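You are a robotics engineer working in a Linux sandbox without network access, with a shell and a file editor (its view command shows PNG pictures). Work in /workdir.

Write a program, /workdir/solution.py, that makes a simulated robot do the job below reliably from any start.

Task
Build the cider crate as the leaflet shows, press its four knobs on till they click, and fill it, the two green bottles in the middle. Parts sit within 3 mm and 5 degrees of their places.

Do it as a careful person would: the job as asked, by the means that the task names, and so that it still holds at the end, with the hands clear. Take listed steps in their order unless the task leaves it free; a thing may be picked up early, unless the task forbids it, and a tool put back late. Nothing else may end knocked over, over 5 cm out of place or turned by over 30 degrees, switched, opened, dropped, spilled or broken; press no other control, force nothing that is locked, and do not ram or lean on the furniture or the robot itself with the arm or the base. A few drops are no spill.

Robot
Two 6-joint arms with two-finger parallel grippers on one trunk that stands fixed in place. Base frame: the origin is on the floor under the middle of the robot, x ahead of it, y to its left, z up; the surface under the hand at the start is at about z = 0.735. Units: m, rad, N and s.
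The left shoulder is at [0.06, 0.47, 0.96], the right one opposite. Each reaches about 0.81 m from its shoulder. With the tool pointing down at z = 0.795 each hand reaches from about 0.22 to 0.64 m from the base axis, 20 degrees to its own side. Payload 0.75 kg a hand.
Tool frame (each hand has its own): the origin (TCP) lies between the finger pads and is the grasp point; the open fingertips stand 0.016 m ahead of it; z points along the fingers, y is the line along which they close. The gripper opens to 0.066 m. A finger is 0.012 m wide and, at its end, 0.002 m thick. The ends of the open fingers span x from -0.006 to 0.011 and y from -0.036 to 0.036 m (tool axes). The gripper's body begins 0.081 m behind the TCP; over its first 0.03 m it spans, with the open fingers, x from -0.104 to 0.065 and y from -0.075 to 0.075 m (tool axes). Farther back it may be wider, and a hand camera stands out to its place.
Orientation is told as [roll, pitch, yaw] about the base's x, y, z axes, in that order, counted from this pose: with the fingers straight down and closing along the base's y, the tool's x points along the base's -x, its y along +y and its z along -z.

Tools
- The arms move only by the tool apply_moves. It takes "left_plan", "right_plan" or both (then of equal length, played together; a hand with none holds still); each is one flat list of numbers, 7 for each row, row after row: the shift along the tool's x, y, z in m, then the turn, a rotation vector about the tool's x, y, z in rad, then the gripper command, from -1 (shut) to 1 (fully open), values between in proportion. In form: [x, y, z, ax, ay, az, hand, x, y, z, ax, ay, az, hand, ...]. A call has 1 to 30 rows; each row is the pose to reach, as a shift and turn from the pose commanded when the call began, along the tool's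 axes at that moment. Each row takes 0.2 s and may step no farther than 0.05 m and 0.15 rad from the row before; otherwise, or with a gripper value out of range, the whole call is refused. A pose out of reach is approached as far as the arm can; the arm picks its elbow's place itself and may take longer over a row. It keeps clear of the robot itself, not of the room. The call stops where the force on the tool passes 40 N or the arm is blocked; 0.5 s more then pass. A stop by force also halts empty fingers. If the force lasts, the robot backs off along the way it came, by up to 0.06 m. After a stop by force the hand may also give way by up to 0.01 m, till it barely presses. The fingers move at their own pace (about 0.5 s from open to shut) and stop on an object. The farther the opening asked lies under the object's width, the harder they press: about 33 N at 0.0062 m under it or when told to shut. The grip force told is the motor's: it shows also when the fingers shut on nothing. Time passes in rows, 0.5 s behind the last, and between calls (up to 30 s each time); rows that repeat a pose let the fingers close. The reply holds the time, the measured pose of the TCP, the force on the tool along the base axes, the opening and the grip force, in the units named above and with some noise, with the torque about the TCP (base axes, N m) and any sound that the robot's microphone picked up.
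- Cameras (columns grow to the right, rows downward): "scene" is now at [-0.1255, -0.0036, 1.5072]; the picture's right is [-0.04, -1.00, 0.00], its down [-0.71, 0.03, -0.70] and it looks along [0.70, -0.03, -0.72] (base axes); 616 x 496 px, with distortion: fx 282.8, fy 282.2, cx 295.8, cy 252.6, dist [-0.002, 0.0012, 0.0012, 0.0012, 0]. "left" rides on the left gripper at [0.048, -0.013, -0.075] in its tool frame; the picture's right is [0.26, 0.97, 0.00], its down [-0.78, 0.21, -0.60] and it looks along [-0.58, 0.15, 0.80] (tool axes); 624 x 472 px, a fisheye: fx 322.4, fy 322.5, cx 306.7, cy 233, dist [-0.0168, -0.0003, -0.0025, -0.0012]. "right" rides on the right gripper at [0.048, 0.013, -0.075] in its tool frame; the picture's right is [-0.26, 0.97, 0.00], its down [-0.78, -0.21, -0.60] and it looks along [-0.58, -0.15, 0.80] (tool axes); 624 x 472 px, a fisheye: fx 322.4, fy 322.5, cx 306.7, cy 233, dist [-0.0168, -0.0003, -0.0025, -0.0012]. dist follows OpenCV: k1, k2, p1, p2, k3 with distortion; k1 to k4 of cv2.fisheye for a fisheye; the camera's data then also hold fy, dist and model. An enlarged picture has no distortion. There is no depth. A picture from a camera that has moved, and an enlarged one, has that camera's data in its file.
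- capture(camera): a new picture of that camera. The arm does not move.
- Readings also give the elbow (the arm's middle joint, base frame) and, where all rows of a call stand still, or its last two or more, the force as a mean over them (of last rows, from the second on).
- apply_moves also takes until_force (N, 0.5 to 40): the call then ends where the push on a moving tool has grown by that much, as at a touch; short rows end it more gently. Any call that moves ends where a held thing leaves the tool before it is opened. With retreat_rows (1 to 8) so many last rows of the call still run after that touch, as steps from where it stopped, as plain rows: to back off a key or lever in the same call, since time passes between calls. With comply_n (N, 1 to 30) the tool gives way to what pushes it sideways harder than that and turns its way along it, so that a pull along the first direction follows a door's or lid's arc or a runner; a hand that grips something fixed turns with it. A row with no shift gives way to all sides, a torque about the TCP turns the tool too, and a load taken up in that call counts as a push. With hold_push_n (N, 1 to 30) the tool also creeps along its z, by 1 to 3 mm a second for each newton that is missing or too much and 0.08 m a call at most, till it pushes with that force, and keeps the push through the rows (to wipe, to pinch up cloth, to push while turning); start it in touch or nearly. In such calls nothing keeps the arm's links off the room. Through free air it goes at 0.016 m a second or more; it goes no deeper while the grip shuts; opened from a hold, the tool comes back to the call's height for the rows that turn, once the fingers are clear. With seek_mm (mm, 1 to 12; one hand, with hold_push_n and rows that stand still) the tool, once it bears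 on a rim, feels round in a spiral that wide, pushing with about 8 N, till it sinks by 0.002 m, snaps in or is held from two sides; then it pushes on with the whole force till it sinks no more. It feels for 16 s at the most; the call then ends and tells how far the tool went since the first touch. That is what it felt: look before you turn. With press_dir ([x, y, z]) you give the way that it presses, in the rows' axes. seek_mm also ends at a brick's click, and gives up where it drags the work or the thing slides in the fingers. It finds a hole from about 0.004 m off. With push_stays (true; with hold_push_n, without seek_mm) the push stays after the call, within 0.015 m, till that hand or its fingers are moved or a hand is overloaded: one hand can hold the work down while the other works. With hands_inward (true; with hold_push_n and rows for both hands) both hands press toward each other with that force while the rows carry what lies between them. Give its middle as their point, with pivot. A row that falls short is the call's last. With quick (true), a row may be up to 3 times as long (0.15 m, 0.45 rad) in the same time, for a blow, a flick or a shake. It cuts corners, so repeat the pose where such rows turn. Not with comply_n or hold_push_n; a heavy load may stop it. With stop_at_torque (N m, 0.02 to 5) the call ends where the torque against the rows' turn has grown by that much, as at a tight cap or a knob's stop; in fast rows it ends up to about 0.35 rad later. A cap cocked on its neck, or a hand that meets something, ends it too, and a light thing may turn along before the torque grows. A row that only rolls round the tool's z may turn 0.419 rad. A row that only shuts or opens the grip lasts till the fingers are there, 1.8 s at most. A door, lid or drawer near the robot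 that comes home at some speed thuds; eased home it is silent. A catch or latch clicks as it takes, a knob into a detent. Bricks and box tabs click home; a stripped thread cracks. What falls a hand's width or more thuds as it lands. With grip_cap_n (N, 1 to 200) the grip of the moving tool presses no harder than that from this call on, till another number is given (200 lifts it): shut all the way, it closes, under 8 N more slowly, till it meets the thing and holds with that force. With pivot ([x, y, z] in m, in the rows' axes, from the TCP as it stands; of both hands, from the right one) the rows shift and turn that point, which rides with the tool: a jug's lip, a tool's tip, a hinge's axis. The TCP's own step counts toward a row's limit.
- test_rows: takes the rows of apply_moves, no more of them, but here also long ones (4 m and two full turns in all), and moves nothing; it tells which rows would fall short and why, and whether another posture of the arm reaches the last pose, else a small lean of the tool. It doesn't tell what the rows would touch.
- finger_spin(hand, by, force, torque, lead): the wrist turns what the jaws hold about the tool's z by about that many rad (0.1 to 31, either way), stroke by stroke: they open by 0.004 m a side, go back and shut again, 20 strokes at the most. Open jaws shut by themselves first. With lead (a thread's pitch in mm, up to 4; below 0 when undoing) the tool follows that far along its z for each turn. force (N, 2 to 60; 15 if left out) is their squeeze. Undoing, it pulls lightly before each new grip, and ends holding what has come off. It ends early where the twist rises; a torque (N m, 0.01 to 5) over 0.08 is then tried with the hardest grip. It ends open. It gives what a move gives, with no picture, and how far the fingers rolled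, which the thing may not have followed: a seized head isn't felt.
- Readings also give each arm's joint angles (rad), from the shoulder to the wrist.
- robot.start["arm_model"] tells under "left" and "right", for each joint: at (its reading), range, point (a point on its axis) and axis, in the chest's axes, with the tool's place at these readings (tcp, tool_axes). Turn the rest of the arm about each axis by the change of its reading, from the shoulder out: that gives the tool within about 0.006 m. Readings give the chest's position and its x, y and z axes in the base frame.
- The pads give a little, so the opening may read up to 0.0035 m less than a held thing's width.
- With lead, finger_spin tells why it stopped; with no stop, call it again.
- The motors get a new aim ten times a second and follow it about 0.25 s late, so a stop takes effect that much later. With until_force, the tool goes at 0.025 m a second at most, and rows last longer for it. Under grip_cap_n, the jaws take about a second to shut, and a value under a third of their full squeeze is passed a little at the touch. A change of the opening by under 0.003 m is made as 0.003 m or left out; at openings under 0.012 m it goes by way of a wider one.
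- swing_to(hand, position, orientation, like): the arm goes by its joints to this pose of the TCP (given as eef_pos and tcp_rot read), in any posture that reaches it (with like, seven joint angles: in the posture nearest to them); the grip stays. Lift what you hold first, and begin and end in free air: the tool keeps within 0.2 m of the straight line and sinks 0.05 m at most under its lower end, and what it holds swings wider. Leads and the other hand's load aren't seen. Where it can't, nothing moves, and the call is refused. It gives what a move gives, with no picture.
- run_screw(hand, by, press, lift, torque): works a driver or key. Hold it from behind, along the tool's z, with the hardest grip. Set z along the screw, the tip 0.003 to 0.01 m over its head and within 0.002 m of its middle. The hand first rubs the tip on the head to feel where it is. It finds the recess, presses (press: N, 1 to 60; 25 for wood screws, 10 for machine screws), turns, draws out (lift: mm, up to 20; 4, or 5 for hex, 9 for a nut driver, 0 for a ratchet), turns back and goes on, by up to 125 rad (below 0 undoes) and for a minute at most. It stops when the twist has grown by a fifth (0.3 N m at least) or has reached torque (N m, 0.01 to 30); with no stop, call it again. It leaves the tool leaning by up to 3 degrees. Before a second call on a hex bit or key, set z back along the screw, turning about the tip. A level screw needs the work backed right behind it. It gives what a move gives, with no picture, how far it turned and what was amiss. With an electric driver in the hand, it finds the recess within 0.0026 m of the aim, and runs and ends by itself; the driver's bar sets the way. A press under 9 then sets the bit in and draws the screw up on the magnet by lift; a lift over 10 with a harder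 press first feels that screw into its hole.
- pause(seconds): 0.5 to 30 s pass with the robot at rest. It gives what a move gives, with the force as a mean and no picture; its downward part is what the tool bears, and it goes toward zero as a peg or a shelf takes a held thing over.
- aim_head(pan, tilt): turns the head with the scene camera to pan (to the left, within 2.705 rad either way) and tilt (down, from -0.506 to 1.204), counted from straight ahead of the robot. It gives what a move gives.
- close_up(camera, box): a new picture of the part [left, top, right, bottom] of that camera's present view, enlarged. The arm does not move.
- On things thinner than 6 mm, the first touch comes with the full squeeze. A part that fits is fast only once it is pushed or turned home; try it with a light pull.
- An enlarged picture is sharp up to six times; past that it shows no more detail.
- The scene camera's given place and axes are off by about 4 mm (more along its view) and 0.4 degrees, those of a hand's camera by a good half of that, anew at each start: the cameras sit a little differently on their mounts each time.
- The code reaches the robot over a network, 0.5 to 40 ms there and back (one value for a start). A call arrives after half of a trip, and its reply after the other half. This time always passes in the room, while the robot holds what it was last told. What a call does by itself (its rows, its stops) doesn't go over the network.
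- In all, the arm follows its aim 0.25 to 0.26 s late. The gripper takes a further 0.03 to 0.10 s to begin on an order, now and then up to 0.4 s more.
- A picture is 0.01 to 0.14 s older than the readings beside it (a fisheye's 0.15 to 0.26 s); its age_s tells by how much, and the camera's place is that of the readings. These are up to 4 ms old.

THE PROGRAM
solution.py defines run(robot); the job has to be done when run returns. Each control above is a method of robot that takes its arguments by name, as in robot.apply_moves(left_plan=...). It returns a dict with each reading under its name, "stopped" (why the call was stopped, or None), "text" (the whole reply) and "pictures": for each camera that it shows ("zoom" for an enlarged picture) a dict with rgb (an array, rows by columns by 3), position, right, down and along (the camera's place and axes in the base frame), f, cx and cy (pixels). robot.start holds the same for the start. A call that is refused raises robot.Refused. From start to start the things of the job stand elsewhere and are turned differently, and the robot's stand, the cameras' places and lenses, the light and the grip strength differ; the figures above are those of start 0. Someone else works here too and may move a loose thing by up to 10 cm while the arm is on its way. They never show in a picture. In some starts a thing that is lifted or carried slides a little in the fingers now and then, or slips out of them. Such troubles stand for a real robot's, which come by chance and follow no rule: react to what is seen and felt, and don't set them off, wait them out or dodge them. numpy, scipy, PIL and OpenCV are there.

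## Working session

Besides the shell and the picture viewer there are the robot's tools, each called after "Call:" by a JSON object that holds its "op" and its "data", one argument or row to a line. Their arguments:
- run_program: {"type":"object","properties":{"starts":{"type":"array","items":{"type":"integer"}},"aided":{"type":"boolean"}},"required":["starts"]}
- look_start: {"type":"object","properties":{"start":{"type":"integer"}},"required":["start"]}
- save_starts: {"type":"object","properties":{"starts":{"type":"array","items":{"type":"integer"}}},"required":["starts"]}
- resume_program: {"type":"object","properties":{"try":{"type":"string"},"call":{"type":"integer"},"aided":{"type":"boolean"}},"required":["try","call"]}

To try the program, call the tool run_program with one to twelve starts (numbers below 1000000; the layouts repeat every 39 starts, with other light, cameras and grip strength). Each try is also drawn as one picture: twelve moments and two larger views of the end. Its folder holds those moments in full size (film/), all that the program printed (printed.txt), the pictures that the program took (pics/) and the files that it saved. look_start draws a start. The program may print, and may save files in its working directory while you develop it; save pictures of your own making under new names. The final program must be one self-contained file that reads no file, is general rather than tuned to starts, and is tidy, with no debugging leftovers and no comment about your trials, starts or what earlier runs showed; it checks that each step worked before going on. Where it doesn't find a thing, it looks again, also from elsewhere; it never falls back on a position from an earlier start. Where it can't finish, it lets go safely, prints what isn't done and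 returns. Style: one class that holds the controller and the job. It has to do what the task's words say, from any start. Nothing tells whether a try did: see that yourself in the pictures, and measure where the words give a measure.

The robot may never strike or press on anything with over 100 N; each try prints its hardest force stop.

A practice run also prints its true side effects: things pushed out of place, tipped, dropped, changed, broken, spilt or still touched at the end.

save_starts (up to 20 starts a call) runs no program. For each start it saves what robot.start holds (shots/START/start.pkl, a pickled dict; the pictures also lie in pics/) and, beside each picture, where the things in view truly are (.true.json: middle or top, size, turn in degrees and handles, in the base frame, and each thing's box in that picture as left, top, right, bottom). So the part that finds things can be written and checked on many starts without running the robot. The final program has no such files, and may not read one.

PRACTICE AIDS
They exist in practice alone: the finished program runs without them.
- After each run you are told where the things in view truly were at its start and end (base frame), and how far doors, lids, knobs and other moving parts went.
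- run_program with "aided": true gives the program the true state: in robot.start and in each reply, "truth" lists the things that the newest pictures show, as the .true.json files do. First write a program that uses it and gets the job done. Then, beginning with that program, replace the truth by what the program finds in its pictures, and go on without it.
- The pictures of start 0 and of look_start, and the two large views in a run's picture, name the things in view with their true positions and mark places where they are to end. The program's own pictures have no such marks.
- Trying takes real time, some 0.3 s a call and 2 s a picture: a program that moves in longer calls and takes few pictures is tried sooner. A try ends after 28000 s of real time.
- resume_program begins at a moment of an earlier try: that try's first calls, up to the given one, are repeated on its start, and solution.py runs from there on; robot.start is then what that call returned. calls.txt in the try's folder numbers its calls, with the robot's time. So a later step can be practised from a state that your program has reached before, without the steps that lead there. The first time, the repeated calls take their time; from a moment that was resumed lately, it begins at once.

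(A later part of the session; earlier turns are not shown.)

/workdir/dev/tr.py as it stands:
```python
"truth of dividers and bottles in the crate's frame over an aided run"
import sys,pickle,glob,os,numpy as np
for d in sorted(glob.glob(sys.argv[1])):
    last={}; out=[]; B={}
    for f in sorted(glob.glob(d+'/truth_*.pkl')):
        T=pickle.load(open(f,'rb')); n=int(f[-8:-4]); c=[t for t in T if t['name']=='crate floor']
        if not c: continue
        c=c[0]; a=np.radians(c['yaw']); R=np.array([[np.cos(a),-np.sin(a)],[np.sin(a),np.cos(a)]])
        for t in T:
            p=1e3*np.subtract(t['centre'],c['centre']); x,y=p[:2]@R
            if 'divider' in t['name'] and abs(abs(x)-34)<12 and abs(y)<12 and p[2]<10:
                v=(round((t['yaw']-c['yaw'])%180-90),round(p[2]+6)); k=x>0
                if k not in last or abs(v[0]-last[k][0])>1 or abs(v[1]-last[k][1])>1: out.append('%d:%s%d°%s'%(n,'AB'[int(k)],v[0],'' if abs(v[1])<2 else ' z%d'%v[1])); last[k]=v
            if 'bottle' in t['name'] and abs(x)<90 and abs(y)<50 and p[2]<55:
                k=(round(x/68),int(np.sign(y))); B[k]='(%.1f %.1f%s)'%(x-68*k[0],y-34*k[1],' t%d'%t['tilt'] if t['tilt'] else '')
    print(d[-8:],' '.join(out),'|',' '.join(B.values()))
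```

```bash
cd /workdir; cp -r src dev/src_bak_6; python dev/tr.py 'runs/036_*' | cut -c1-260; grep -h -B1 -A0 STRAIGHTEN runs/036_*/log.txt | grep INSPECT | sed -E 's/ +/ /g' | cut -c1-90 | paste - - ; n=$(grep -n 'bottle is not where' runs/036_start111/log.txt | head -1 | sed -E 's/.*\[([0-9]+) .*/\1/'); dev/lg 036_start111 $((n-34)) $((n+12)) 'xxxx' 200
```

```text
start100 68:B1° 100:A1° 570:B-1° | (-0.7 -0.8) (2.0 -0.7) (-0.8 -0.1) (-2.0 1.8) (-2.4 1.0)
start101 127:A0° 160:B0° | (-2.0 1.0) (-1.0 0.0) (-2.0 0.0) (0.0 -2.0) (0.0 -1.0)
start105 70:A0° 102:B0° | (0.7 1.4) (0.3 0.5) (-1.0 0.1) (-1.0 2.3) (0.7 -1.0)
start109 130:B0° 162:A0° 667:A3° | (1.7 1.7) (0.8 1.0) (0.1 2.0) (-0.2 1.4) (-0.8 0.3)
start111 115:A0° 147:B0° | (-0.9 2.6)
start112 124:A0° 155:B0° | (-1.0 0.0) (0.0 0.0) (1.0 0.0) (0.0 0.0) (1.0 -1.0)
start115 115:A-1° 143:B-1° 689:A10° 770:A2° | (-1.5 -1.3) (0.5 -1.5) (0.1 -1.2) (-0.6 0.1) (-0.7 -1.7)
_start80 110:B0° 142:A0° | (-1.6 0.2) (-0.6 1.0) (-1.4 -0.8) (-1.6 -1.2) (-0.4 -1.0)
_start82 136:B0° 166:A0° 926:A2° | (-1.2 0.4) (-2.8 -0.1) (1.3 -1.6) (-1.2 -1.4) (-2.1 -2.1)
_start86 132:A0° 162:B0° | (-0.6 0.2) (-0.4 -0.2) (-1.4 0.0) (-0.4 0.2) (-0.6 0.0)
_start88 151:B0° 205:A0° 882:A-2° | (0.6 1.8) (0.4 0.0) (-0.4 2.0) (0.4 1.2) (1.6 0.2)
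_start96 66:B0° 96:A0° | (-1.0 1.0) (0.0 1.0) (-1.0 2.0) (2.0 2.0) (0.0 -0.0)
[749 1164s] INSPECT bottle 1.03 [-2.9 -1. 0.1] [-0. -0.1 0. ]	[667 983s] INSPECT bottle 0.82 [-2.3 -0.7 0.2] [ 0. -0.1 -0. ]
[746 1081s] INSPECT bottle 0.78 [-2.2 -0.9 0.3] [ 0. 0. -0.1]	[961 1444s] INSPECT bottle 0.98 [-0.4 2.9 0.2] [-0. 0. -0.]
[706 1088s] INSPECT bottle 0.80 [-1.8 1.5 -0.3] [-0.1 -0. 0.2]	[786 1202s] INSPECT bottle 0.79 [-0.9 -2.2 -0.2] [ 0. -0. -0.]
[799 1217s] INSPECT bottle 1.37 [-0.7 -4.1 -0.2] [ 0.1 0. -0. ]	[911 1374s] INSPECT bottle 2.26 [-5.8 2.5 2.3] [1. 1.1 1.2]
[926 1391s] INSPECT bottle 1.27 [ 3.7 -0.5 0.7] [ 0. 0.1 -0. ]	[860 1242s] INSPECT bottle 1.12 [ 2.7 -1.9 -0.2] [-0. 0.1 -0. ]
[749 1147s] INSPECT bottle 0.85 [2.5 0.1 0.4] [0. 0. 0.]	[869 1304s] INSPECT bottle 1.06 [2. 2.4 0.4] [-0. -0.1 -0. ]
[916 1360s] INSPECT bottle 0.81 [0.6 2.3 0.6] [-0.1 0. -0. ]	[960 1416s] INSPECT bottle 0.87 [ 2.6 -0.1 0.5] [0. 0. 0.]
[692 1066s] INSPECT bottle 0.90 [-1.2 -2.4 0.2] [0.1 0. 0. ]	
[578 875s] r 1 rows z 214.1 miss [-0.3 -0.6 0.1] [4.4 -1.5 2.4] F [0.5 1. 0.7] open 26.3
[579 876s] r 1 rows z 204.7 miss [0.4 -0.1 0.7] [1.8 -1.1 0.8] F [-0.4 -1.1 -1.1] open 26.3
[580 878s] r 1 rows z 195.8 miss [0.5 0.4 1.8] [4. -4.5 -0.] F [0.4 0.6 0.1] open 26.3
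[581 879s] r 1 rows z 186.4 miss [-0. 0.7 2.4] [4.1 -4.4 0.5] F [0.5 0.5 0.2] open 26.3
[582 880s] r 1 rows z 177.9 miss [-0.7 0.9 2.9] [6. 0.1 -2.6] F [0.2 1. 0.1] open 26.3
[582 880s] lower 14 calls, ends [-0.7 1.9 0.9] [6. 0.1 -2.6]
[583 881s] r 1 ROWS z 177.4 miss [-0.2 -0.3 -0.5] [-0.7 0.8 0.] F [2.3 7.2 3.] open 26.3
[585 884s] r 5 rows z 234.2 miss [-0.6 -1.3 3.1] [9. 9.8 -12.3] F [0.4 1.1 -6.2] open 42.1
[587 884s] look r hand [-0.2 0.1 -0.7] [-2. -1.4 -2.3] 30/37 0.73 all 2640/2969
[587 884s] crate [0.1 0.1 0.] [-0. -0. 0.1] sd [0.1 0.1 0.] 1284/1455 0.85
[587 884s] bottle [-1.2 2.1 0.2] [1.2 -0.2 -0.] sd [0.5 0.4 0.4] 89/101 0.85
[587 884s] INSPECT bottle 0.81 [-1.8 1.6 0.2] [0.1 0. -0.]
[587 884s] PLACED bottle False
[587 884s] WAY left bottle (6, -0.068, -0.034) cost 0.0 lean 10 (0.3014 0.0666 0.7493 -16.2 tilt 0.1) (0.4400 0.1298 0.7491 -91.2)
[589 892s] r 31 rows z 307.8 miss [-0.7 2. 2.8] [9.1 -12.3 3.4] F [-5.4 3.4 -6.1] open 42.1
[591 899s] l 26 rows z 231.5 miss [-0.6 0.2 1.] [-0.1 -2.7 -5.1] F [-5.3 10.1 -0.9] open 55.9
[593 899s] look l hand [-0.2 -0. -0.9] [-1.1 -3.4 0.8] 34/42 0.78 all 2685/3069
[593 899s] crate [-0. -0. 0.] [-0. -0. 0.5] sd [0.1 0.1 0.] 1365/1565 0.85
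[593 899s] bottle [0.1 0.1 0.3] [0.1 -0.6 0.7] sd [0.5 0.4 0.5] 89/112 0.72
[594 900s] l 1 rows z 210.0 miss [1.5 -0.4 1.2] [-5.8 -4.6 -1.] F [-1. 0.7 1.9] open 41.9
[595 901s] l 1 rows z 184.6 miss [0.8 -0.5 0.8] [-6.5 -0.7 -4.4] F [0.7 -1.1 3.8] open 41.9
[596 902s] l 1 rows z 176.9 miss [-0.1 -0.3 0.1] [0.6 5.3 7.8] F [1.3 -1.3 3.9] open 41.9
[596 902s] lower 3 calls, ends [-0.1 -0.2 0.1] [0.6 5.3 7.8]
 !! call 598 apply_moves STOPPED stopped in row 6 
[599 906s] TROUBLE RuntimeError('the left arm was stopped: stopped in row 6 
[602 910s] l 5 rows z 276.5 miss [0.2 0.1 -0.1] [4.4 3.9 2.4] F [1.1 -1.4 -7.] open 14.0
[606 918s] l 24 rows z 304.8 miss [0.9 -0.6 -0.2] [1.6 -2.3 -0.2] F [-4.5 -2.6 -5.4] open 14.0
[609 918s] SURVEY head [-1. -3.8 -0.4 -7.7 1.3 0.4] new [] gone [] moved [('bottle', [5.2, 3.2])] missing []
[609 918s] STATION (0.3720 0.0979 0.7351 178.7) 22.0 4 22 640 657 641
[609 918s] WAY left bottle (6, -0.068, -0.034) cost 0.0 lean 10 (0.3116 0.0696 -15.9) (0.4407 0.1303 0.7491 28.7)
[611 933s] l 28 rows z 214.6 miss [1. 3.4 -1.6] [-0. 1.2 -0.6] F [-7.4 9.4 -1.1] open 55.9
[612 933s] look l hand [0.4 -0.2 -0.3] [5.8 -1.9 -2.9] 21/35 0.50 all 758/967 REFUTED ['bottle 17/53 0.28', 'knob 0/36 0.12']
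[612 933s] bottle [-2.7 4.1 -0.] [-0. -0. -0.] sd [0.3 0.4 0.1] 17/53 0.28
[612 933s] TROUBLE RuntimeError('a bottle is not where it was') 
[615 937s] l 5 rows z 264.2 miss [0.3 -0. -0.4] [4.7 -0.5 2.3] F [0.1 -1.5 -5.7] open 66.0
[619 946s] l 26 rows z 303.9 miss [-1.6 -1.2 -1.1] [2.7 0.1 -0.4] F [-4.7 -1.9 -4.] open 66.0
[622 946s] SURVEY head [0.4 -4.2 -2.3 -9.8 -0.2 -0.6] new [] gone [] moved [] missing ['bottle']
[623 954s] r 18 rows z 266.9 miss [0.7 0.6 1.9] [0.3 -2.7 4.4] F [-0.1 -0.4 3.3] open 66.0
[624 954s] look r hand [-0.7 0.2 2.5] [6.5 0.4 0.5] 25/37 0.61 all 294/332
```

```bash
cd /workdir; wc -l src/*.py; ls runs | tail -15
```

```text
   596 src/p1_geometry.py
   115 src/p2_finding.py
   257 src/p3_arms.py
   136 src/p4_kit.py
   993 src/p5_job.py
  2097 total
033_start8
034_start76
035_start76
036_start100
036_start101
036_start105
036_start109
036_start111
036_start112
036_start115
036_start80
036_start82
036_start86
036_start88
036_start96
```

```bash
cd /workdir; sed -n 1,420p src/p5_job.py
```

```text
# ---------------------------------------------------------------- the job

ON_TABLE = np.array([1, 1, 0.02, 0.05, 0.05, 8])    # a spread, scaled by that of the position
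IN_HAND = np.array([0.001, 0.0006, 0.001, 0.006, 0.007, 0.006])     # along the tool's axes
SLIDING = np.array([0.004, 0.0006, 0.004, 0.01, 0.05, 0.01])
ALONG_PADS = np.array([1, 0, 1, 0, 1, 0])           # the errors that shutting fingers leave as they are
RESTING = np.array([0.002, 0.002, 0.0006, 0.003, 0.003, 0.03])      # along a part's own axes
ASKEW = np.array([0.008, 0.008, 0.008, 0.1, 0.1, 0.1])
TIPS = pose((0.006, 0, 0.016))          # where the shut fingers touch things, in the tool frame
SOUGHT = ("long", "short", "leaflet", "divider", "bottle", "knob")      # in this order
SEATED = 0.003, np.radians(5)           # how far a part may be off its place, and turned
RUB_PUSH = 8                            # N; enough to take a thing along under the fingertips
PATIENCE = 70                           # moves and fresh looks, at the most
LOOKOUTS = [(0.47, 0.3), (0.44, 0.5), (0.42, 0.12), (0.3, 0.35)]     # on either side of the table


class CrateBuilder:
    """Keeps the model of the table and of both arms, and does the job with it."""

    def __init__(self, robot):
        self.robot = robot
        self.things = []
        self.crate = body_of(SHAPES["crate"], pose(), "crate")
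        self.head = self.head_belief = self.lens = self.table = None
        self.station = None                 # where the crate is to stand while it is built
        self.passing = False                # whether it stands there only for the dividers
        self.fresh = False                  # whether nothing has been moved since the last survey
        self.setbacks = 0                   # since the last part went into its place
        self.snapped = False                # whether the knob in hand was heard to go home
        self.room = {site.name: room_in_crate(site.kind, site.pose, site.step) for site in SITES}
        self.arms = {name: self.new_arm(name) for name in HANDS}
        self.note(robot.start)

    def new_arm(self, name):
        start = self.robot.start
        hand = body_of(None, pose())
        return Record(
            name=name, shoulder=np.add(start["chest position"], start["arm_model"][name]["point"][1]),
            errors=np.zeros(len(ERROR_SPREAD)), doubt=np.diag(ERROR_SPREAD ** 2), last_look=pose(),
            command=None, headings=np.ones(6), trims=np.zeros((2, 6)), failures=[],
            grip=FULL_OPENING, held=None, load=0.0, mount=None, hand=hand,
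            links=[body_of(link_shape(UPPER_ARM, 0.045), pose()),
                   body_of(link_shape(FOREARM, 0.036), pose()), hand])

    # ------------------------------------------------------------ moving

    def note(self, reply):
        """Take in the readings of a reply."""
        self.snapped |= "snap" in str(reply.get("heard"))
        for name, arm in self.arms.items():
            axes = Rotation.from_euler("xyz", reply[name + "_tcp_rot"]).as_matrix() @ DOWN
            arm.reading = pose(reply[name + "_eef_pos"], axes)
            arm.joints = joints_of(arm, arm.reading)
            arm.opening = reply[name + "_opening"]
            arm.force = np.array(reply[name + "_contact_force"])
            self.update_links(arm)

    def update_links(self, arm):
        arm.links[0].pose, arm.links[1].pose, _ = link_poses(arm, arm.joints + arm.errors[:6])
        arm.hand.pose = true_tool(arm, arm.joints, arm.errors)
        arm.hand.shape = hand_shape(round(1000 * arm.opening, 1))
        ride_along(self.things)

    def swing(self, arm, command):
        """Go by the joints to a commanded pose; rows are counted from it afterwards."""
        orientation = Rotation.from_matrix(command[:3, :3] @ DOWN).as_euler("xyz")
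        reply = self.robot.swing_to(hand=arm.name, position=command[:3, 3].tolist(),
                                    orientation=orientation.tolist())
        self.note(reply)
        arm.command = arm.reading if reply["stopped"] else command

    def stay(self, arm):
        """Command the arm to where it is; a stop or a pose out of reach leaves its command unknown."""
        self.swing(arm, link_poses(arm, arm.joints + joint_lag(arm, arm.joints[None], 0, arm.load)[0])[2])

    def send(self, arm, commands, **options):
        """Command a series of poses, in as many rows and calls as that takes."""
        poses = [arm.command]
        for command in commands:
            start, step = poses[-1], twist(inverse(poses[-1]) @ command)
            count = 1 + int(max(length(step[:3]) / 0.045, length(step[3:]) / 0.13))
            poses += [start @ untwist(step * (k + 1) / count) for k in range(count)]
        for first in range(1, len(poses), 22):
            chunk, back = poses[first:first + 22], inverse(arm.command)
            rows = [(*twist(back @ command), 2 * arm.grip / FULL_OPENING - 1) for command in chunk]
            reply = self.robot.apply_moves(**{arm.name + "_plan": np.ravel(rows).tolist()}, **options)
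            self.note(reply)
            arm.command = chunk[-1]
            if reply["stopped"]:
                self.stay(arm)
                break
        return reply

    def follow(self, arm, joints, free=True, push=0.0):
        """Take the arm through rows of joint readings, leading each joint by what it will lag.

        In free air, what the joints still miss at the end trims that lead for later moves.
        """
        for _ in range(10):
            rows = slowed(arm, joints) if arm.load > HEAVY else joints
            rows, last, headings = np.vstack([rows, rows[-1], rows[-1]]), arm.joints, []
            for row in rows:
                moving = np.abs(row - last) > 0.0012
                arm.headings = np.where(moving, np.sign(row - last), arm.headings)
                last = np.where(moving, row, last)
                headings.append(arm.headings)
            headings = np.array(headings)
            if push and len(joints) == 1:
                headings = np.sign(np.round(joint_lag(arm, rows, 0, -push) - joint_lag(arm, rows, 0, 0), 3))
            aims = rows + joint_lag(arm, rows, headings, arm.load - push)
            aims += np.where(headings > 0, arm.trims[1], arm.trims[0])
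            aims[:, 2] = np.maximum(aims[:, 2], CRANK + 0.15)
            reply = self.send(arm, link_poses(arm, aims)[2])
            if not reply["stopped"] or arm.load < HEAVY or burden(arm, arm.reading, arm.load) < EASY_BURDEN:
                break
            joints = joints[length(joints - arm.joints).argmin():]
        if reply["stopped"]:
            raise RuntimeError(f"the {arm.name} arm was stopped: {reply['stopped']}")
        if free and np.abs(joints[-1] - arm.joints).max() > 0.15:
            raise RuntimeError(f"the {arm.name} arm fell short")
        if free:
            gains = 0.6 + 0.25 * np.outer((-1, 1), arm.headings)
            arm.trims = np.clip(arm.trims + gains * (joints[-1] - arm.joints), -0.04, 0.04)
        return reply

    def move(self, arm, goal, free=True):
        self.follow(arm, joints_for(arm, sweep(arm, arm.hand.pose, goal, 0.012)), free)

    def lower(self, arm, frame, goal, stops, span):
        """Ease a frame on the tool down onto its goal, and return how far above it it ended.

        stops are pairs of a height and of how far off the frame may be there, sideways. With
        None for that, it may be touching something, and is not pulled into line.
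        """
        trims = arm.trims
        for height, slack in stops:
            for _ in range(5 if slack else 1):
                self.follow(arm, [gentle_joints(arm, frame, raised(goal, height), span)])
                if not slack:
                    arm.trims = np.clip(arm.trims, trims - 0.005, trims + 0.005)
                here = arm.hand.pose @ frame
                miss = (here - goal)[:3, 3]
                if miss[2] > height + 0.007:
                    arm.trims = trims
                    return miss[2]
                if slack and length(miss[:2]) + span * abs(wrap(yaw_of(here) - yaw_of(goal))) < slack:
                    break
            if slack:
                trims = arm.trims
        arm.trims = trims
        return miss[2]

    def set_grip(self, arm, opening):
        arm.grip = min(opening, FULL_OPENING)
        self.send(arm, [arm.command])

    def other(self, arm):
        return self.arms[HANDS[arm.name == HANDS[0]]]

    def others(self, thing):
        """The things that are neither this one nor riding on it."""
        return [other for other in self.things
                if other is not thing and (thing is None or other.carrier is not thing)]

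    def with_riders(self, thing):
        return [thing] + [other for other in self.things if other.carrier is thing]

    def weight(self, thing):
        return sum(KIT[other.kind].weight for other in self.with_riders(thing))

    def route(self, arm, start, goal, thing=None, seat=None):
        """The best way up, across and down between two poses, or None if there is none."""
        maps = height_maps(self.others(thing))
        load = np.zeros((0, 3)) if thing is None else carry(seat, skin(thing.shape))
        opening = max(arm.opening, arm.grip) if thing is None else KIT[thing.kind].width
        best, least, weight = None, np.inf, 0 if thing is None else self.weight(thing)
        for lift, reach in product((0, 0.02, 0.045, 0.075, 0.11, 0.15, 0.19), (0.575, 0.53, 0.48)):
            level = max(start[2, 3], goal[2, 3]) + lift
            corners = [start, raised(start, level - start[2, 3]), raised(goal, level - goal[2, 3]), goal]
            legs = [sweep(arm, a, b, 0.012) for a, b in zip(corners, corners[1:])]
            path = np.concatenate([legs[0], legs[0][-1:], legs[1], legs[1][-1:], legs[2]])
            limits = [length(wrist_of(arm, end)) - 0.8 * length(path[:, :3, 3] - end[:3, 3]) for end in (start, goal)]
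            path = within_reach(arm, path, np.maximum(reach, np.maximum(*limits)))
            gone = [length(path[:, :3, 3] - end[:3, 3]) for end in (start, goal)]
            cost = (3 * length(np.diff(path[:, :3, 3], axis=0)).sum() + strain(arm, path[1:], weight).mean())
            if cost >= least or np.abs(np.diff(joints_for(arm, path), axis=0)).max() > 0.35:
                continue
            points = np.concatenate([arm_points(arm, path, opening), carry(path, load)], 1)
            under_way = np.minimum(*[length(path[:, :2, 3] - end[:2, 3]) for end in (start, goal)])
            points[..., 2] -= np.minimum(0.5 * under_way, 0.014)[:, None]
            crowd = crowding(maps, points)
            cost += np.where(np.minimum(*gone) < 0.015, np.minimum(crowd, 3), crowd).sum()
            if cost < least:
                best, least = path, cost
        return best

    def travel(self, arm, goal):
        path = self.route(arm, arm.hand.pose, goal, arm.held, arm.held and arm.held.seat)
        if path is None:
            raise RuntimeError(f"the {arm.name} arm has no way to {goal[:3, 3].round(3)}")
        self.follow(arm, joints_for(arm, path[::-2][::-1]))

    def rest_pose(self, arm):
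        return tool_at(arm.shoulder + (0.2, 0.08 * np.sign(arm.shoulder[1]), 0.08), 0.0)

    def park(self, arm):
        if length(arm.hand.pose[:3, 3] - self.rest_pose(arm)[:3, 3]) > 0.05:
            self.travel(arm, self.rest_pose(arm))

    # ------------------------------------------------------------ seeing

    def view(self, picture, body, mount):
        built = [thing for thing in self.things if thing.site or thing is self.crate]
        rims = cv2.morphologyEx(height_maps(built)[0], cv2.MORPH_CLOSE, np.ones((31, 31), np.uint8))
        return Record(picture=picture, body=body, mount=mount, things=self.things, rims=rims,
                      image=cv2.GaussianBlur(picture["rgb"].astype(np.float32), (0, 0), 0.7),
                      robot=[link for arm in self.arms.values() for link in arm.links])

    def hand_view(self, arm):
        picture = self.robot.capture(camera=arm.name)["pictures"][arm.name]
        if arm.mount is None:
            arm.mount = inverse(arm.reading) @ camera_pose(picture)
        return self.view(picture, arm.hand, arm.mount)

    def scene_view(self, points):
        """A close-up from the head that takes in these points."""
        pixels = project(self.lens, carry(inverse(self.head.pose), points))
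        low, high, whole = pixels.min(0), pixels.max(0), np.array(self.lens["rgb"].shape[1::-1])
        size = whole * np.clip(((high - low + 8) / whole).max(), 1 / 6, 1)
        corner = np.clip((low + high - size) / 2, 0, whole - size)
        reply = self.robot.close_up(camera="scene", box=[int(v) for v in (*corner, *(corner + size))])
        return self.view(reply["pictures"]["zoom"], self.head, pose())

    def table_views(self):
        return [self.scene_view([(x, y, z) for x, z in ((0.2, TABLE), (0.82, TABLE + 0.18)) for y in band])
                for band in ((0.1, 0.7), (-0.25, 0.3), (-0.7, -0.1))]

    def all_of(self, kind):
        return [thing for thing in self.things if thing.kind == kind]

    def parts(self):
        return [thing for thing in self.things if thing.kind not in ("rack", "leaflet")]

    def forget(self, thing):
        self.things[:] = self.others(thing)

    def settle(self, views, thing, spread, reach=16):
        """Fit one thing on the table, with whatever rides on it, to the views.

        The first thing of all has to tell the errors of the head's camera as well. A slat that
        fits badly is also tried on its other side.
        """
        group = self.with_riders(thing)
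        ride_along(group[1:])
        beliefs = [belief(thing, spread * ON_TABLE)] + [self.head_belief] * (len(self.things) == 1)
        fit = fit_poses(views, group, beliefs, (reach,))
        if thing.kind in SLAT_LENGTH and agreement(fit, thing) < 0.75:
            before = thing.shape, thing.on_edge, thing.pose
            thing.shape, thing.on_edge = SHAPES[thing.kind + " on edge" * (not thing.on_edge)], not thing.on_edge
            other = fit_poses(views, group, beliefs, (reach,))
            if agreement(other, thing) > max(agreement(fit, thing) + 0.15, 0.6):
                return other
            thing.shape, thing.on_edge, thing.pose = before
        return fit

    def search(self, views, kind):
        """Add things of a kind that show in the views and are not known yet, the clearest first."""
        found, rack = [], self.all_of("rack")
        for place in sightings(views, kind, self.table, KIT[kind].count + 3):
            if kind == "divider" and (not rack or length((place - rack[0].pose)[:3, 3]) < 0.05):
                place = raised(place, RACK_BED)
            thing = body_of(SHAPES.get(kind, SHAPES["brown"]), place, kind)
            self.things.append(thing)
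            if kind == "bottle":
                thing.glass = glass_colour(views, thing)
                thing.shape = SHAPES[thing.glass]
            if kind in ("leaflet", "divider"):
                self.settle(views, thing, np.array([0.03, 0.006, 0.006, 0.006, 0.006, 0.006]), 50)
            fit = self.settle(views, thing, 0.006)
            self.forget(thing)
            if confirmed(fit, thing):
                found.append((agreement(fit, thing) * np.trace(fit.found[id(thing)]) ** 0.3, thing))
        for _, thing in sorted(found, key=lambda pair: -pair[0]):
            tops = height_maps([other for other in self.things if other.kind != "rack"])[0]
            inside = carry(thing.pose, 0.8 * thing.shape.points)
            if kind in self.missing() and (inside[:, 2] < read_map(tops, inside)).mean() < 0.1:
                self.things.append(thing)
        for thing in self.all_of(kind):
            if not thing.carrier:
                self.settle(views, thing, 0.004)

    def find_crate(self, views):
        """Find the crate by its colour, or else near where it was, with what is built on it."""
        last, group = self.crate.pose, [thing for thing in self.things if thing.carrier is self.crate]
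        self.forget(self.crate)
        places = sightings(views, "crate", self.table, 3)
        self.things += [self.crate, *group]
        shifts = sorted(product(np.arange(-0.12, 0.13, 0.03), repeat=2), key=length)
        for place in places + [shifted(last, (x, y, 0)) for x, y in shifts if group]:
            self.crate.pose = upright(*place[:3, 3], yaw_of(last) + wrap(yaw_of(place) - yaw_of(last), np.pi))
            self.settle(views, self.crate, 0.012, 36)
            if confirmed(self.settle(views, self.crate, 0.003), self.crate):
                return
        self.crate.pose = last
        ride_along(self.things)
        raise RuntimeError("the crate is not to be seen")

    def missing(self):
        return [kind for kind in SOUGHT if len(self.all_of(kind)) < KIT[kind].count]

    def survey(self):
        """Check the whole table from the head, and look for whatever is gone or not yet known."""
        for arm in self.arms.values():
            self.park(arm)
        views = self.table_views()
        for thing in self.parts():
            if not thing.carrier and thing is not self.crate and refuted(self.settle(views, thing, 0.003), thing):
                self.forget(thing)
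        if not self.all_of("crate") or not (self.crate.carrier or confirmed(self.settle(views, self.crate, 0.003), self.crate)):
            self.find_crate(views)
        for kind in (kind for _ in range(3) for kind in self.missing()):
            self.search(views, kind)
            standing = [thing for thing in self.parts() if not thing.carrier]
            fit_poses(views, self.parts(), [self.head_belief] + [belief(thing, 0.004 * ON_TABLE) for thing in standing], ())
        self.place_rack()
        self.fresh = True

    def place_rack(self):
        """The rack is known by the two dividers that stand in it."""
        places = [thing.pose for thing in self.all_of("divider") if not thing.carrier]
        if len(places) == 2 and length((places[0] - places[1])[:3, 3]) < 0.06:
            self.things[:] = [thing for thing in self.things if thing.kind != "rack"]
            middle = (places[0] + places[1])[:2, 3] / 2
            self.things.append(body_of(SHAPES["rack"], upright(*middle, TABLE, yaw_of(places[0])), "rack"))

    def look_around(self):
        """Search with the hands' cameras for what the head cannot see."""
        for (x, y), arm in product(LOOKOUTS, sorted(self.arms.values(), key=lambda arm: arm.shoulder[1])):
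            if set(self.missing()) - {"leaflet"}:
                self.park(self.other(arm))
                self.travel(arm, tool_at((x, y * np.sign(arm.shoulder[1]), 1.0), 0.0, 0.15))
                views = self.look(arm).views
                for kind in self.missing():
                    self.search(views, kind)
        for kind in set(self.missing()) - {"leaflet"}:
            raise RuntimeError(f"a {kind} is not to be found")

    def start_up(self):
        """Swing the arms out of the head's sight, find the things and learn the cameras' errors."""
        for arm in self.arms.values():
            self.swing(arm, self.rest_pose(arm))
        self.robot.aim_head(pan=0.0, tilt=0.92)
        self.lens = self.robot.capture(camera="scene")["pictures"]["scene"]
        self.head = body_of(None, camera_pose(self.lens))
        self.head_belief = belief(self.head, (0.004, 0.004, 0.009, 0.007, 0.007, 0.007))
        overview = self.view(self.lens, self.head, pose())
        self.table = table_top(overview)
        self.survey()
        self.table = table_top(overview)
        for arm in self.arms.values():
            self.travel(arm, tool_at(arm.shoulder * (1, 0.75, 1) + (0.26, 0, 0.04), 0.0))
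            self.find_mount(arm)
            self.look(arm)
            self.park(arm)

    def find_mount(self, arm):
        """Measure where the camera sits on the hand, from the open fingers in its picture."""
        view = self.hand_view(arm)
        camera = body_of(None, arm.hand.pose @ arm.mount)
        view.body, view.mount, view.things = camera, pose(), []
        fit_poses([view], [arm.hand], [belief(camera, [0.003] * 3 + [0.004] * 3)], (24, 10))
        arm.mount = inverse(arm.hand.pose) @ camera.pose

    def look(self, arm, beliefs=(), scene=()):
        """Measure the hand, and the things that have beliefs, against all that is in sight.

        The hand's own camera is used, and the head's as well if there are things to aim it at.
        What is seen of the hand corrects the arm's errors, as in a Kalman filter.
        """
        moved = twist(inverse(arm.last_look) @ arm.reading)
        keep = np.exp(-(length(moved[:3]) + 0.2 * length(moved[3:])) / 0.12)
        fading = np.ones(len(arm.errors))
        fading[PASSING] = keep
        arm.errors = arm.errors * fading
        arm.doubt = arm.doubt * np.outer(fading, fading) + np.diag((1 - fading ** 2) * ERROR_SPREAD ** 2)
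        arm.last_look = arm.reading
        self.update_links(arm)
        views = [self.hand_view(arm)]
        if scene:
            views.append(self.scene_view(np.vstack([carry(body.pose, body.shape.points) for body in scene])))
        slopes = error_slopes(arm)
        doubt, before = slopes @ arm.doubt @ slopes.T, arm.hand.pose
        reach = int(np.clip(900 * np.sqrt(np.trace(doubt[3:, 3:])), 18, 50))
        fit = fit_poses(views, [*self.parts(), arm.hand], [belief(arm.hand, doubt), *beliefs], (reach, 12))
        gain = arm.doubt @ slopes.T @ np.linalg.inv(doubt)
        settled = fit.scatter[id(arm.hand)] + np.diag([0.0004] * 3 + [0.002] * 3) ** 2
        arm.errors = arm.errors + gain @ twist(inverse(before) @ arm.hand.pose)
        arm.doubt = arm.doubt + gain @ (settled - doubt) @ gain.T
        for thing in self.things:
            if thing.carrier:
                thing.seat = inverse(thing.carrier.pose) @ thing.pose
        self.update_links(arm)
        return Record(views=views, **vars(fit))

    def check(self, fit, needed):
        """Make sure that a look showed the needed things, and left none of the others in doubt."""
        for thing in self.parts():
            if any(thing is other for other in needed):
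                gone = refuted(fit, thing) or not (self.fresh or confirmed(fit, thing))
            else:
                gone = (not self.fresh and not thing.carrier and refuted(fit, thing) and
                        refuted(self.settle(fit.views, thing, 0.003), thing))
            if gone:
                if not thing.site and thing is not self.crate:
                    self.forget(thing)
                raise RuntimeError(f"a {thing.kind} is not where it was")

    # ------------------------------------------------------------ planning
```

```bash
cd /workdir; sed -n 420,700p src/p5_job.py
```

```text
    # ------------------------------------------------------------ planning

    def open_sites(self):
        taken = {thing.site for thing in self.things}
        return [site for site in SITES if site.name not in taken]

    def under_way(self):
        """The things that are in a hand, or wait in the crate for the other hand."""
        return [thing for thing in self.things if thing.carrier and not thing.site and thing is not self.crate]

    def loose(self, site):
        """The things that could go to a site; one that is under way comes before all others."""
        def fitting(things):
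            return [thing for thing in things if (thing.kind, thing.glass, thing.site) == (site.kind, site.glass, None)]

        return fitting(self.under_way()) or fitting(self.things)

    def free_sites(self):
        """The open sites of the step in hand; those at which a thing is waiting come last."""
        sites = [site for site in self.open_sites() if site.step == self.open_sites()[0].step]
        waiting = [thing.seat for thing in self.under_way() if thing.carrier is self.crate]
        return [site for site in sites
                if all(length((seat - site.pose)[:2, 3]) > 0.03 for seat in waiting)] or sites

    def next_sites(self):
        """The sites to fill next; for knobs and bottles only the one farthest from them."""
        sites = self.free_sites()
        if sites[0].kind not in ROUND:
            return sites
        stock = np.mean([thing.pose[:3, 3] for thing in self.all_of(sites[0].kind) if not thing.site], 0)
        shoulder = min((arm.shoulder for arm in self.arms.values()), key=lambda point: length(point - stock))
        return [max(sites, key=lambda site: (any(thing.glass == site.glass for thing in self.under_way()),
                                             length((self.crate.pose @ site.pose)[:3, 3] - shoulder)))]

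    def effort(self, arm, spec, tools, costs, load, rise, maps):
        """Add to the costs of tool poses their strain, also higher by rise, and their want of room.

        Poses like those at which the arm has had setbacks cost more. Those that are sure to cost
        more than the best may be passed over, and count as impossible.
        """
        costs = np.broadcast_to(costs, tools.shape[:-2])
        for failure in arm.failures:
            costs = costs + 1.5 * np.exp(-(((tools - failure)[..., :2, :] * (3, 3, 3, 30)) ** 2).sum((-1, -2)))
        order = np.flatnonzero(np.isfinite(costs + stretch(arm, tools, load)))
        poses, result = tools.reshape(-1, 4, 4)[order], np.full(costs.shape, np.inf)
        costs = costs.flat[order] + np.maximum(*[strain(arm, raised(poses, height), load) for height in (0, rise)])
        ranks = np.argsort(costs)[:np.isfinite(costs).sum()]
        for chunk in np.array_split(ranks, 1 + len(ranks) // 180):
            if len(chunk) and costs[chunk[0]] < result.min():
                points = arm_points(arm, poses[chunk], spec.width + FINGER_ROOM)
                result.flat[order[chunk]] = costs[chunk] + crowding(maps, points)
        return result

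    def grip_costs(self, thing, places, maps):
        """How hard it is for the better placed hand to grip a thing at each of some places."""
        grips, costs = all_grips(thing.kind)
        return np.array([min(self.effort(arm, KIT[thing.kind], place @ grips, costs, 0.0, 0.04, maps).min()
                             for arm in self.arms.values()) for place in places])

    def plan(self, thing, goals, rise, penalties=0.0):
        """The ways to bring a thing to one of the goals in a single go; if it is held, in that grip."""
        spec, turns, load = KIT[thing.kind], turns_of(thing.kind), self.weight(thing)
        maps = height_maps(self.others(thing))
        near = height_maps(self.things) if thing is self.crate else maps
        ends = (goals[:, None] @ turns).reshape(-1, 4, 4)
        penalties = np.repeat(np.broadcast_to(penalties, len(goals)), len(turns))
        clear, ways = spec.top - spec.grip + 0.03, []
        for arm in self.arms.values():
            if arm.held is thing:
                grips, costs = inverse(thing.seat)[None], np.zeros(1)
            elif self.other(arm).held is thing:
                continue
            else:
                grips, costs = all_grips(thing.kind)
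                tools = thing.pose @ grips
                costs = costs + np.maximum(burden(arm, tools, load) - EASY_BURDEN, 0) * 3
                costs = self.effort(arm, spec, tools, costs, 0.0, clear, near)
                grips, costs = grips[costs.argmin(0), np.arange(grips.shape[1])], costs.min(0)
            grips, costs = grips[np.isfinite(costs)], costs[np.isfinite(costs)]
            totals = self.effort(arm, spec, ends @ grips[:, None], costs[:, None] + penalties, load, max(rise, clear), maps)
            ways += [Record(arm=arm, thing=thing, spec=spec, grip=grip, site=None, final=False, goal=ends[total.argmin()],
                            rise=rise, choice=total.argmin() // len(turns), cost=total.min())
                     for grip, total in zip(grips, totals) if np.isfinite(total).any()]
        return ways

    def lift_off(self, arm, thing, tool):
        """The two poses by which a hand gets a thing clear of what is round it, or None.

        Where the shoulder is too weak to lift it, the thing is first slid nearer on the table.
        """
        nearer = within_strength(arm, tool, self.weight(thing))
        slide = (nearer - tool)[:3, 3]
        points = carry(thing.pose, skin(thing.shape)) + np.linspace(0, 1, 5)[:, None, None] * slide
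        tops = read_map(height_maps(self.others(thing))[1], points) - points[..., 2]
        if thing.carrier is self.crate:
            tops[:] = TABLE + next(rims[0] for kind, _, rims, _ in STEPS if kind == thing.kind) - thing.pose[2, 3]
        if length(slide) and tops[1:].max() > 0.003:
            return None
        return raised(nearer, 0.004 * bool(length(slide))), raised(nearer, max(0.025, tops.max() + HOVER))

    def best_way(self, ways):
        """The cheapest of the ways for which the arm has routes, or None."""
        for way in sorted(ways, key=lambda way: way.cost)[:12]:
            arm, start = way.arm, way.thing.pose @ way.grip
            lifted = [start] if arm.held else self.lift_off(arm, way.thing, start)
            if lifted is None:
                continue
            legs = [(lifted[-1], raised(way.goal @ way.grip, max(way.rise, 0.025)), way.thing, inverse(way.grip))]
            legs += [(arm.hand.pose, raised(start, way.spec.top - way.spec.grip + 0.03))] * (not arm.held)
            if all(self.route(arm, *leg) is not None for leg in legs):
                return way
        return None

    def ways_in(self, things, sites, penalties=None):
        """Ways to bring things straight to one of the sites: to stay, or with penalties only to wait."""
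        goals = self.crate.pose @ np.array([site.pose for site in sites])
        ways = [way for thing in things for way in
                self.plan(thing, goals, sites[0].entries[0] + HOVER, 0.0 if penalties is None else penalties)]
        for way in ways:
            way.site, way.final = sites[way.choice], penalties is None
        return ways

    def onward(self, places, sites):
        """The cost of bringing a thing from each of the places (rows) to each of the sites."""
        frame = self.crate.pose if self.at_station() else self.station
        (grips, costs), load, totals = all_grips(sites[0].kind), KIT[sites[0].kind].weight, []
        for arm in self.arms.values():
            give = np.array([(self.room[site.name] + strain(arm, raised(frame @ site.pose, site.entries[0] + HOVER) @ grips, load)).min(0)
                             for site in sites])
            useful = np.isfinite(give).any(0)
            take = strain(arm, places[:, None, None] @ grips[:, useful], load).min(1) + costs[useful]
            totals.append((take[:, None] + give[:, useful]).min(-1, initial=HOPELESS))
        return np.min(totals, 0)

    def ways_aside(self, thing, sites=(), shunned=()):
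        """Ways to a free spot, from which the thing can go on with ease to one of the sites.

        Without sites, it is put where it best fills the gap that the rest of its kind leave.
        """
        spots = spots_on(self.table, thing.shape, 0.025, 1 if thing.kind in ROUND else 6)
        in_place = self.things + [body_of(SHAPES["crate"], self.station, "crate")]
        spots = spots[~np.any([in_the_way(thing, spots, other) for other in in_place], 0)]
        for other in shunned:
            spots = spots[length((spots - other.pose)[:, :2, 3]) > ELBOW_ROOM + other.shape.high[1] + 0.02]
        costs = HANDLING.get(thing.kind, 0) * (1 + thing.moves) + 2 * length(spots[:, :2, 3] - thing.pose[:2, 3])
        later = [site for site in self.open_sites() if (site.kind, site.glass) == (thing.kind, thing.glass)]
        if sites:
            costs += self.onward(spots, sites).min(1)
        elif later:
            rest = [other.pose for other in self.loose(later[0]) if other is not thing]
            table = self.onward(np.reshape(rest, (-1, 4, 4)), later).clip(0, 8)
            tables = [np.delete(table, column, 1) for column in range(len(later))]
            left = np.array([table[linear_sum_assignment(table)].sum() for table in tables])
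            costs += (self.onward(spots, later).clip(0, 10) + left - left.min()).min(1)
        return self.plan(thing, spots[costs < HOPELESS], HOVER, costs[costs < HOPELESS])

    def at_station(self):
        return not self.crate.carrier and alike(self.crate.pose, self.station, 0.015)

    def ways_on(self, sites):
        """Ways toward the sites: straight there or, where that is hard, to the other hand."""
        kind, things = sites[0].kind, self.loose(sites[0])
        ways = self.ways_in(things, sites)
        if kind in HANDLING and min([way.cost for way in ways], default=np.inf) > 4:
            ways += [way for thing in things for way in self.ways_aside(thing, sites)]
            spare = [site for site in self.free_sites() if all(site is not other for other in sites)]
            if spare and not any(thing.carrier is self.crate for thing in things):
                onward = self.onward(self.crate.pose @ np.array([site.pose for site in spare]), sites)
                ways += self.ways_in(things, spare, HANDLING[kind] + onward.min(1))
        return ways

    def make_room(self, things):
        """A way to take off a bottle that stands near one of the things, or None."""
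        gaps = [(length((bottle.pose - thing.pose)[:2, 3]) - thing.shape.high[1], bottle)
                for bottle, thing in product(self.all_of("bottle"), things) if not bottle.carrier and bottle is not thing]
        for gap, bottle in sorted(gaps, key=lambda pair: pair[0]):
            way = gap < ELBOW_ROOM and self.best_way(self.ways_aside(bottle, (), things))
            if way:
                return way
        return None

    def next_way(self):
        """The next single move that the job needs, or None if none can be found."""
        if self.at_station():
            sites = self.next_sites()
            things, ways = self.loose(sites[0]), self.ways_on(sites)
        else:
            things = [other for other in self.others(self.crate)
                      if other.kind in HANDLING and in_the_way(self.crate, self.station, other)]
            ways = ([way for thing in things for way in self.ways_aside(thing)] if things else
                    self.plan(self.crate, self.station[None], HOVER))
        held = next((arm.held for arm in self.arms.values() if arm.held), None)
        if not held:
            return self.best_way(ways) or self.make_room(things) or self.make_room([self.crate])
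        hopeful = self.setbacks < 2 or held.kind not in HANDLING
        way = hopeful and self.best_way([way for way in ways if way.thing is held])
        return way or held.kind in HANDLING and self.best_way(self.ways_aside(held))

    def must_move_on(self):
        return self.station is None or self.passing and self.open_sites()[0].step > 0

    def rehearse(self, station, passing, limit):
        """What the rest of the job costs with the crate at a station, played through in a copy of the model."""
        model, total = copy(self), 0.0
        model.things, model.crate, model.arms = deepcopy((self.things, self.crate, self.arms))
        model.station, model.passing, model.setbacks = station, passing, 0
        while model.open_sites():
            if model.must_move_on():
                return total + model.choose_station(8)
            way = total < limit and model.next_way()
            if not way:
                return total + HOPELESS * len(model.open_sites())
            total += way.cost + (way.thing is model.crate) * model.crate_handling()
            way.arm.held, way.thing.carrier, way.thing.pose = None, None, way.goal
            model.arrived(way)
        return total

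    def crate_handling(self):
        return HANDLING["crate"] * (self.weight(self.crate) / KIT["crate"].weight) ** 3

    def rough_costs(self, frames):
        """A quick guess at the cost of the rest of the job for each crate pose, the first being its own.

        The first row is for staying there to the end, the second for moving on after the dividers.
        """
        tops, arms = height_maps(self.others(self.crate))[0], self.arms.values()
        room = room_in_crate("crate", pose(), self.open_sites()[0].step)
        holding = np.array([rough_effort(arm, "crate", frames, room, 0.06, tops) for arm in arms])
        taking = np.array([strain(arm, self.crate.pose @ all_grips("crate")[0], 0.0).min(0) for arm in arms])
        placing = self.crate_handling() + sum(in_the_way(self.crate, frames, other) * 1.5 *
                                              HANDLING.get(other.kind, HOPELESS) for other in self.others(self.crate))
        going = (holding + taking[:, None]).min((0, 2)) + placing + 2 * length((frames - frames[0])[:, :2, 3])
        going[0] = HOPELESS * bool(self.crate.carrier)
        holding, early, late = holding.min(2), going, np.zeros(len(frames))
        late[1:] = np.where(holding.min(0) + placing < HOPELESS, 0, np.inf)[1:]
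        for site in self.open_sites():
            stock = np.reshape([thing.pose for thing in self.loose(site)], (-1, 4, 4))
            costs = late if site.step else early
            hopeful = costs < HOPELESS
            costs[hopeful] += np.min([
                rough_effort(arm, site.kind, frames[hopeful] @ site.pose, self.room[site.name],
                             site.entries[0] + HOVER, tops).min(1).clip(0, HOPELESS) +
                np.mean(rough_effort(arm, site.kind, stock, 0.0, 0.0).min(1) > 4) * 1.5 * HANDLING.get(site.kind, HOPELESS)
                for arm in arms], 0)
        onward = (holding + (holding + placing + late).min(1, keepdims=True)).min(0)
        return early + np.array([late, onward + (np.inf if self.open_sites()[0].step else HANDLING["crate"])])

    def choose_station(self, patience):
        """Rehearse the job at the most promising places for the crate, settle on the best, and tell its cost."""
        frames = np.concatenate([self.crate.pose[None], spots_on(self.table, self.crate.shape, 0.018, 12)])
        tried, least, costs = ([], []), np.inf, self.rough_costs(frames)
        for passing, number in zip(*np.unravel_index(np.argsort(costs, axis=None), costs.shape)):
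            if sum(map(len, tried)) >= (4 if least < HOPELESS else patience):
                break
            if not any(alike(frames[number], other, 0.03) for other in tried[passing]):
                tried[passing].append(frames[number])
                total = self.rehearse(frames[number], passing, min(least, HOPELESS))
                if total < least:
                    least, self.station, self.passing = total, frames[number], passing
        return least

    # ------------------------------------------------------------ handling

    def grasp(self, way):
        """Come down round a thing from right above it, and grip it."""
        arm, thing, spec = way.arm, way.thing, way.spec
        arm.grip, pads = spec.width + FINGER_ROOM, pose((0, 0, 0.008))
        stops = [(spec.top - spec.grip + 0.008, 0.004), (0.007, 0.0025), (0.0, 0.002)]
        if self.lower(arm, pads, thing.pose @ way.grip @ pads, stops, 0.03) > 0.005:
            raise RuntimeError(f"the fingers did not get down round a {thing.kind}")
        self.set_grip(arm, 0.0)
        if not -0.0035 < arm.opening - spec.width < 0.003:
            if thing is not self.crate and self.setbacks > 1:
                self.forget(thing)
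            raise RuntimeError(f"the fingers closed to {arm.opening:.4f} m on a {thing.kind}")
        off = twist(inverse(thing.pose @ way.grip) @ arm.hand.pose) * ALONG_PADS
        thing.carrier, thing.seat, thing.site = arm.hand, inverse(way.grip @ untwist(off)), None
        arm.held, arm.load = thing, self.weight(thing)

    def pick(self, way):
        """Go to a thing, measure it, grip it and lift it clear."""
```

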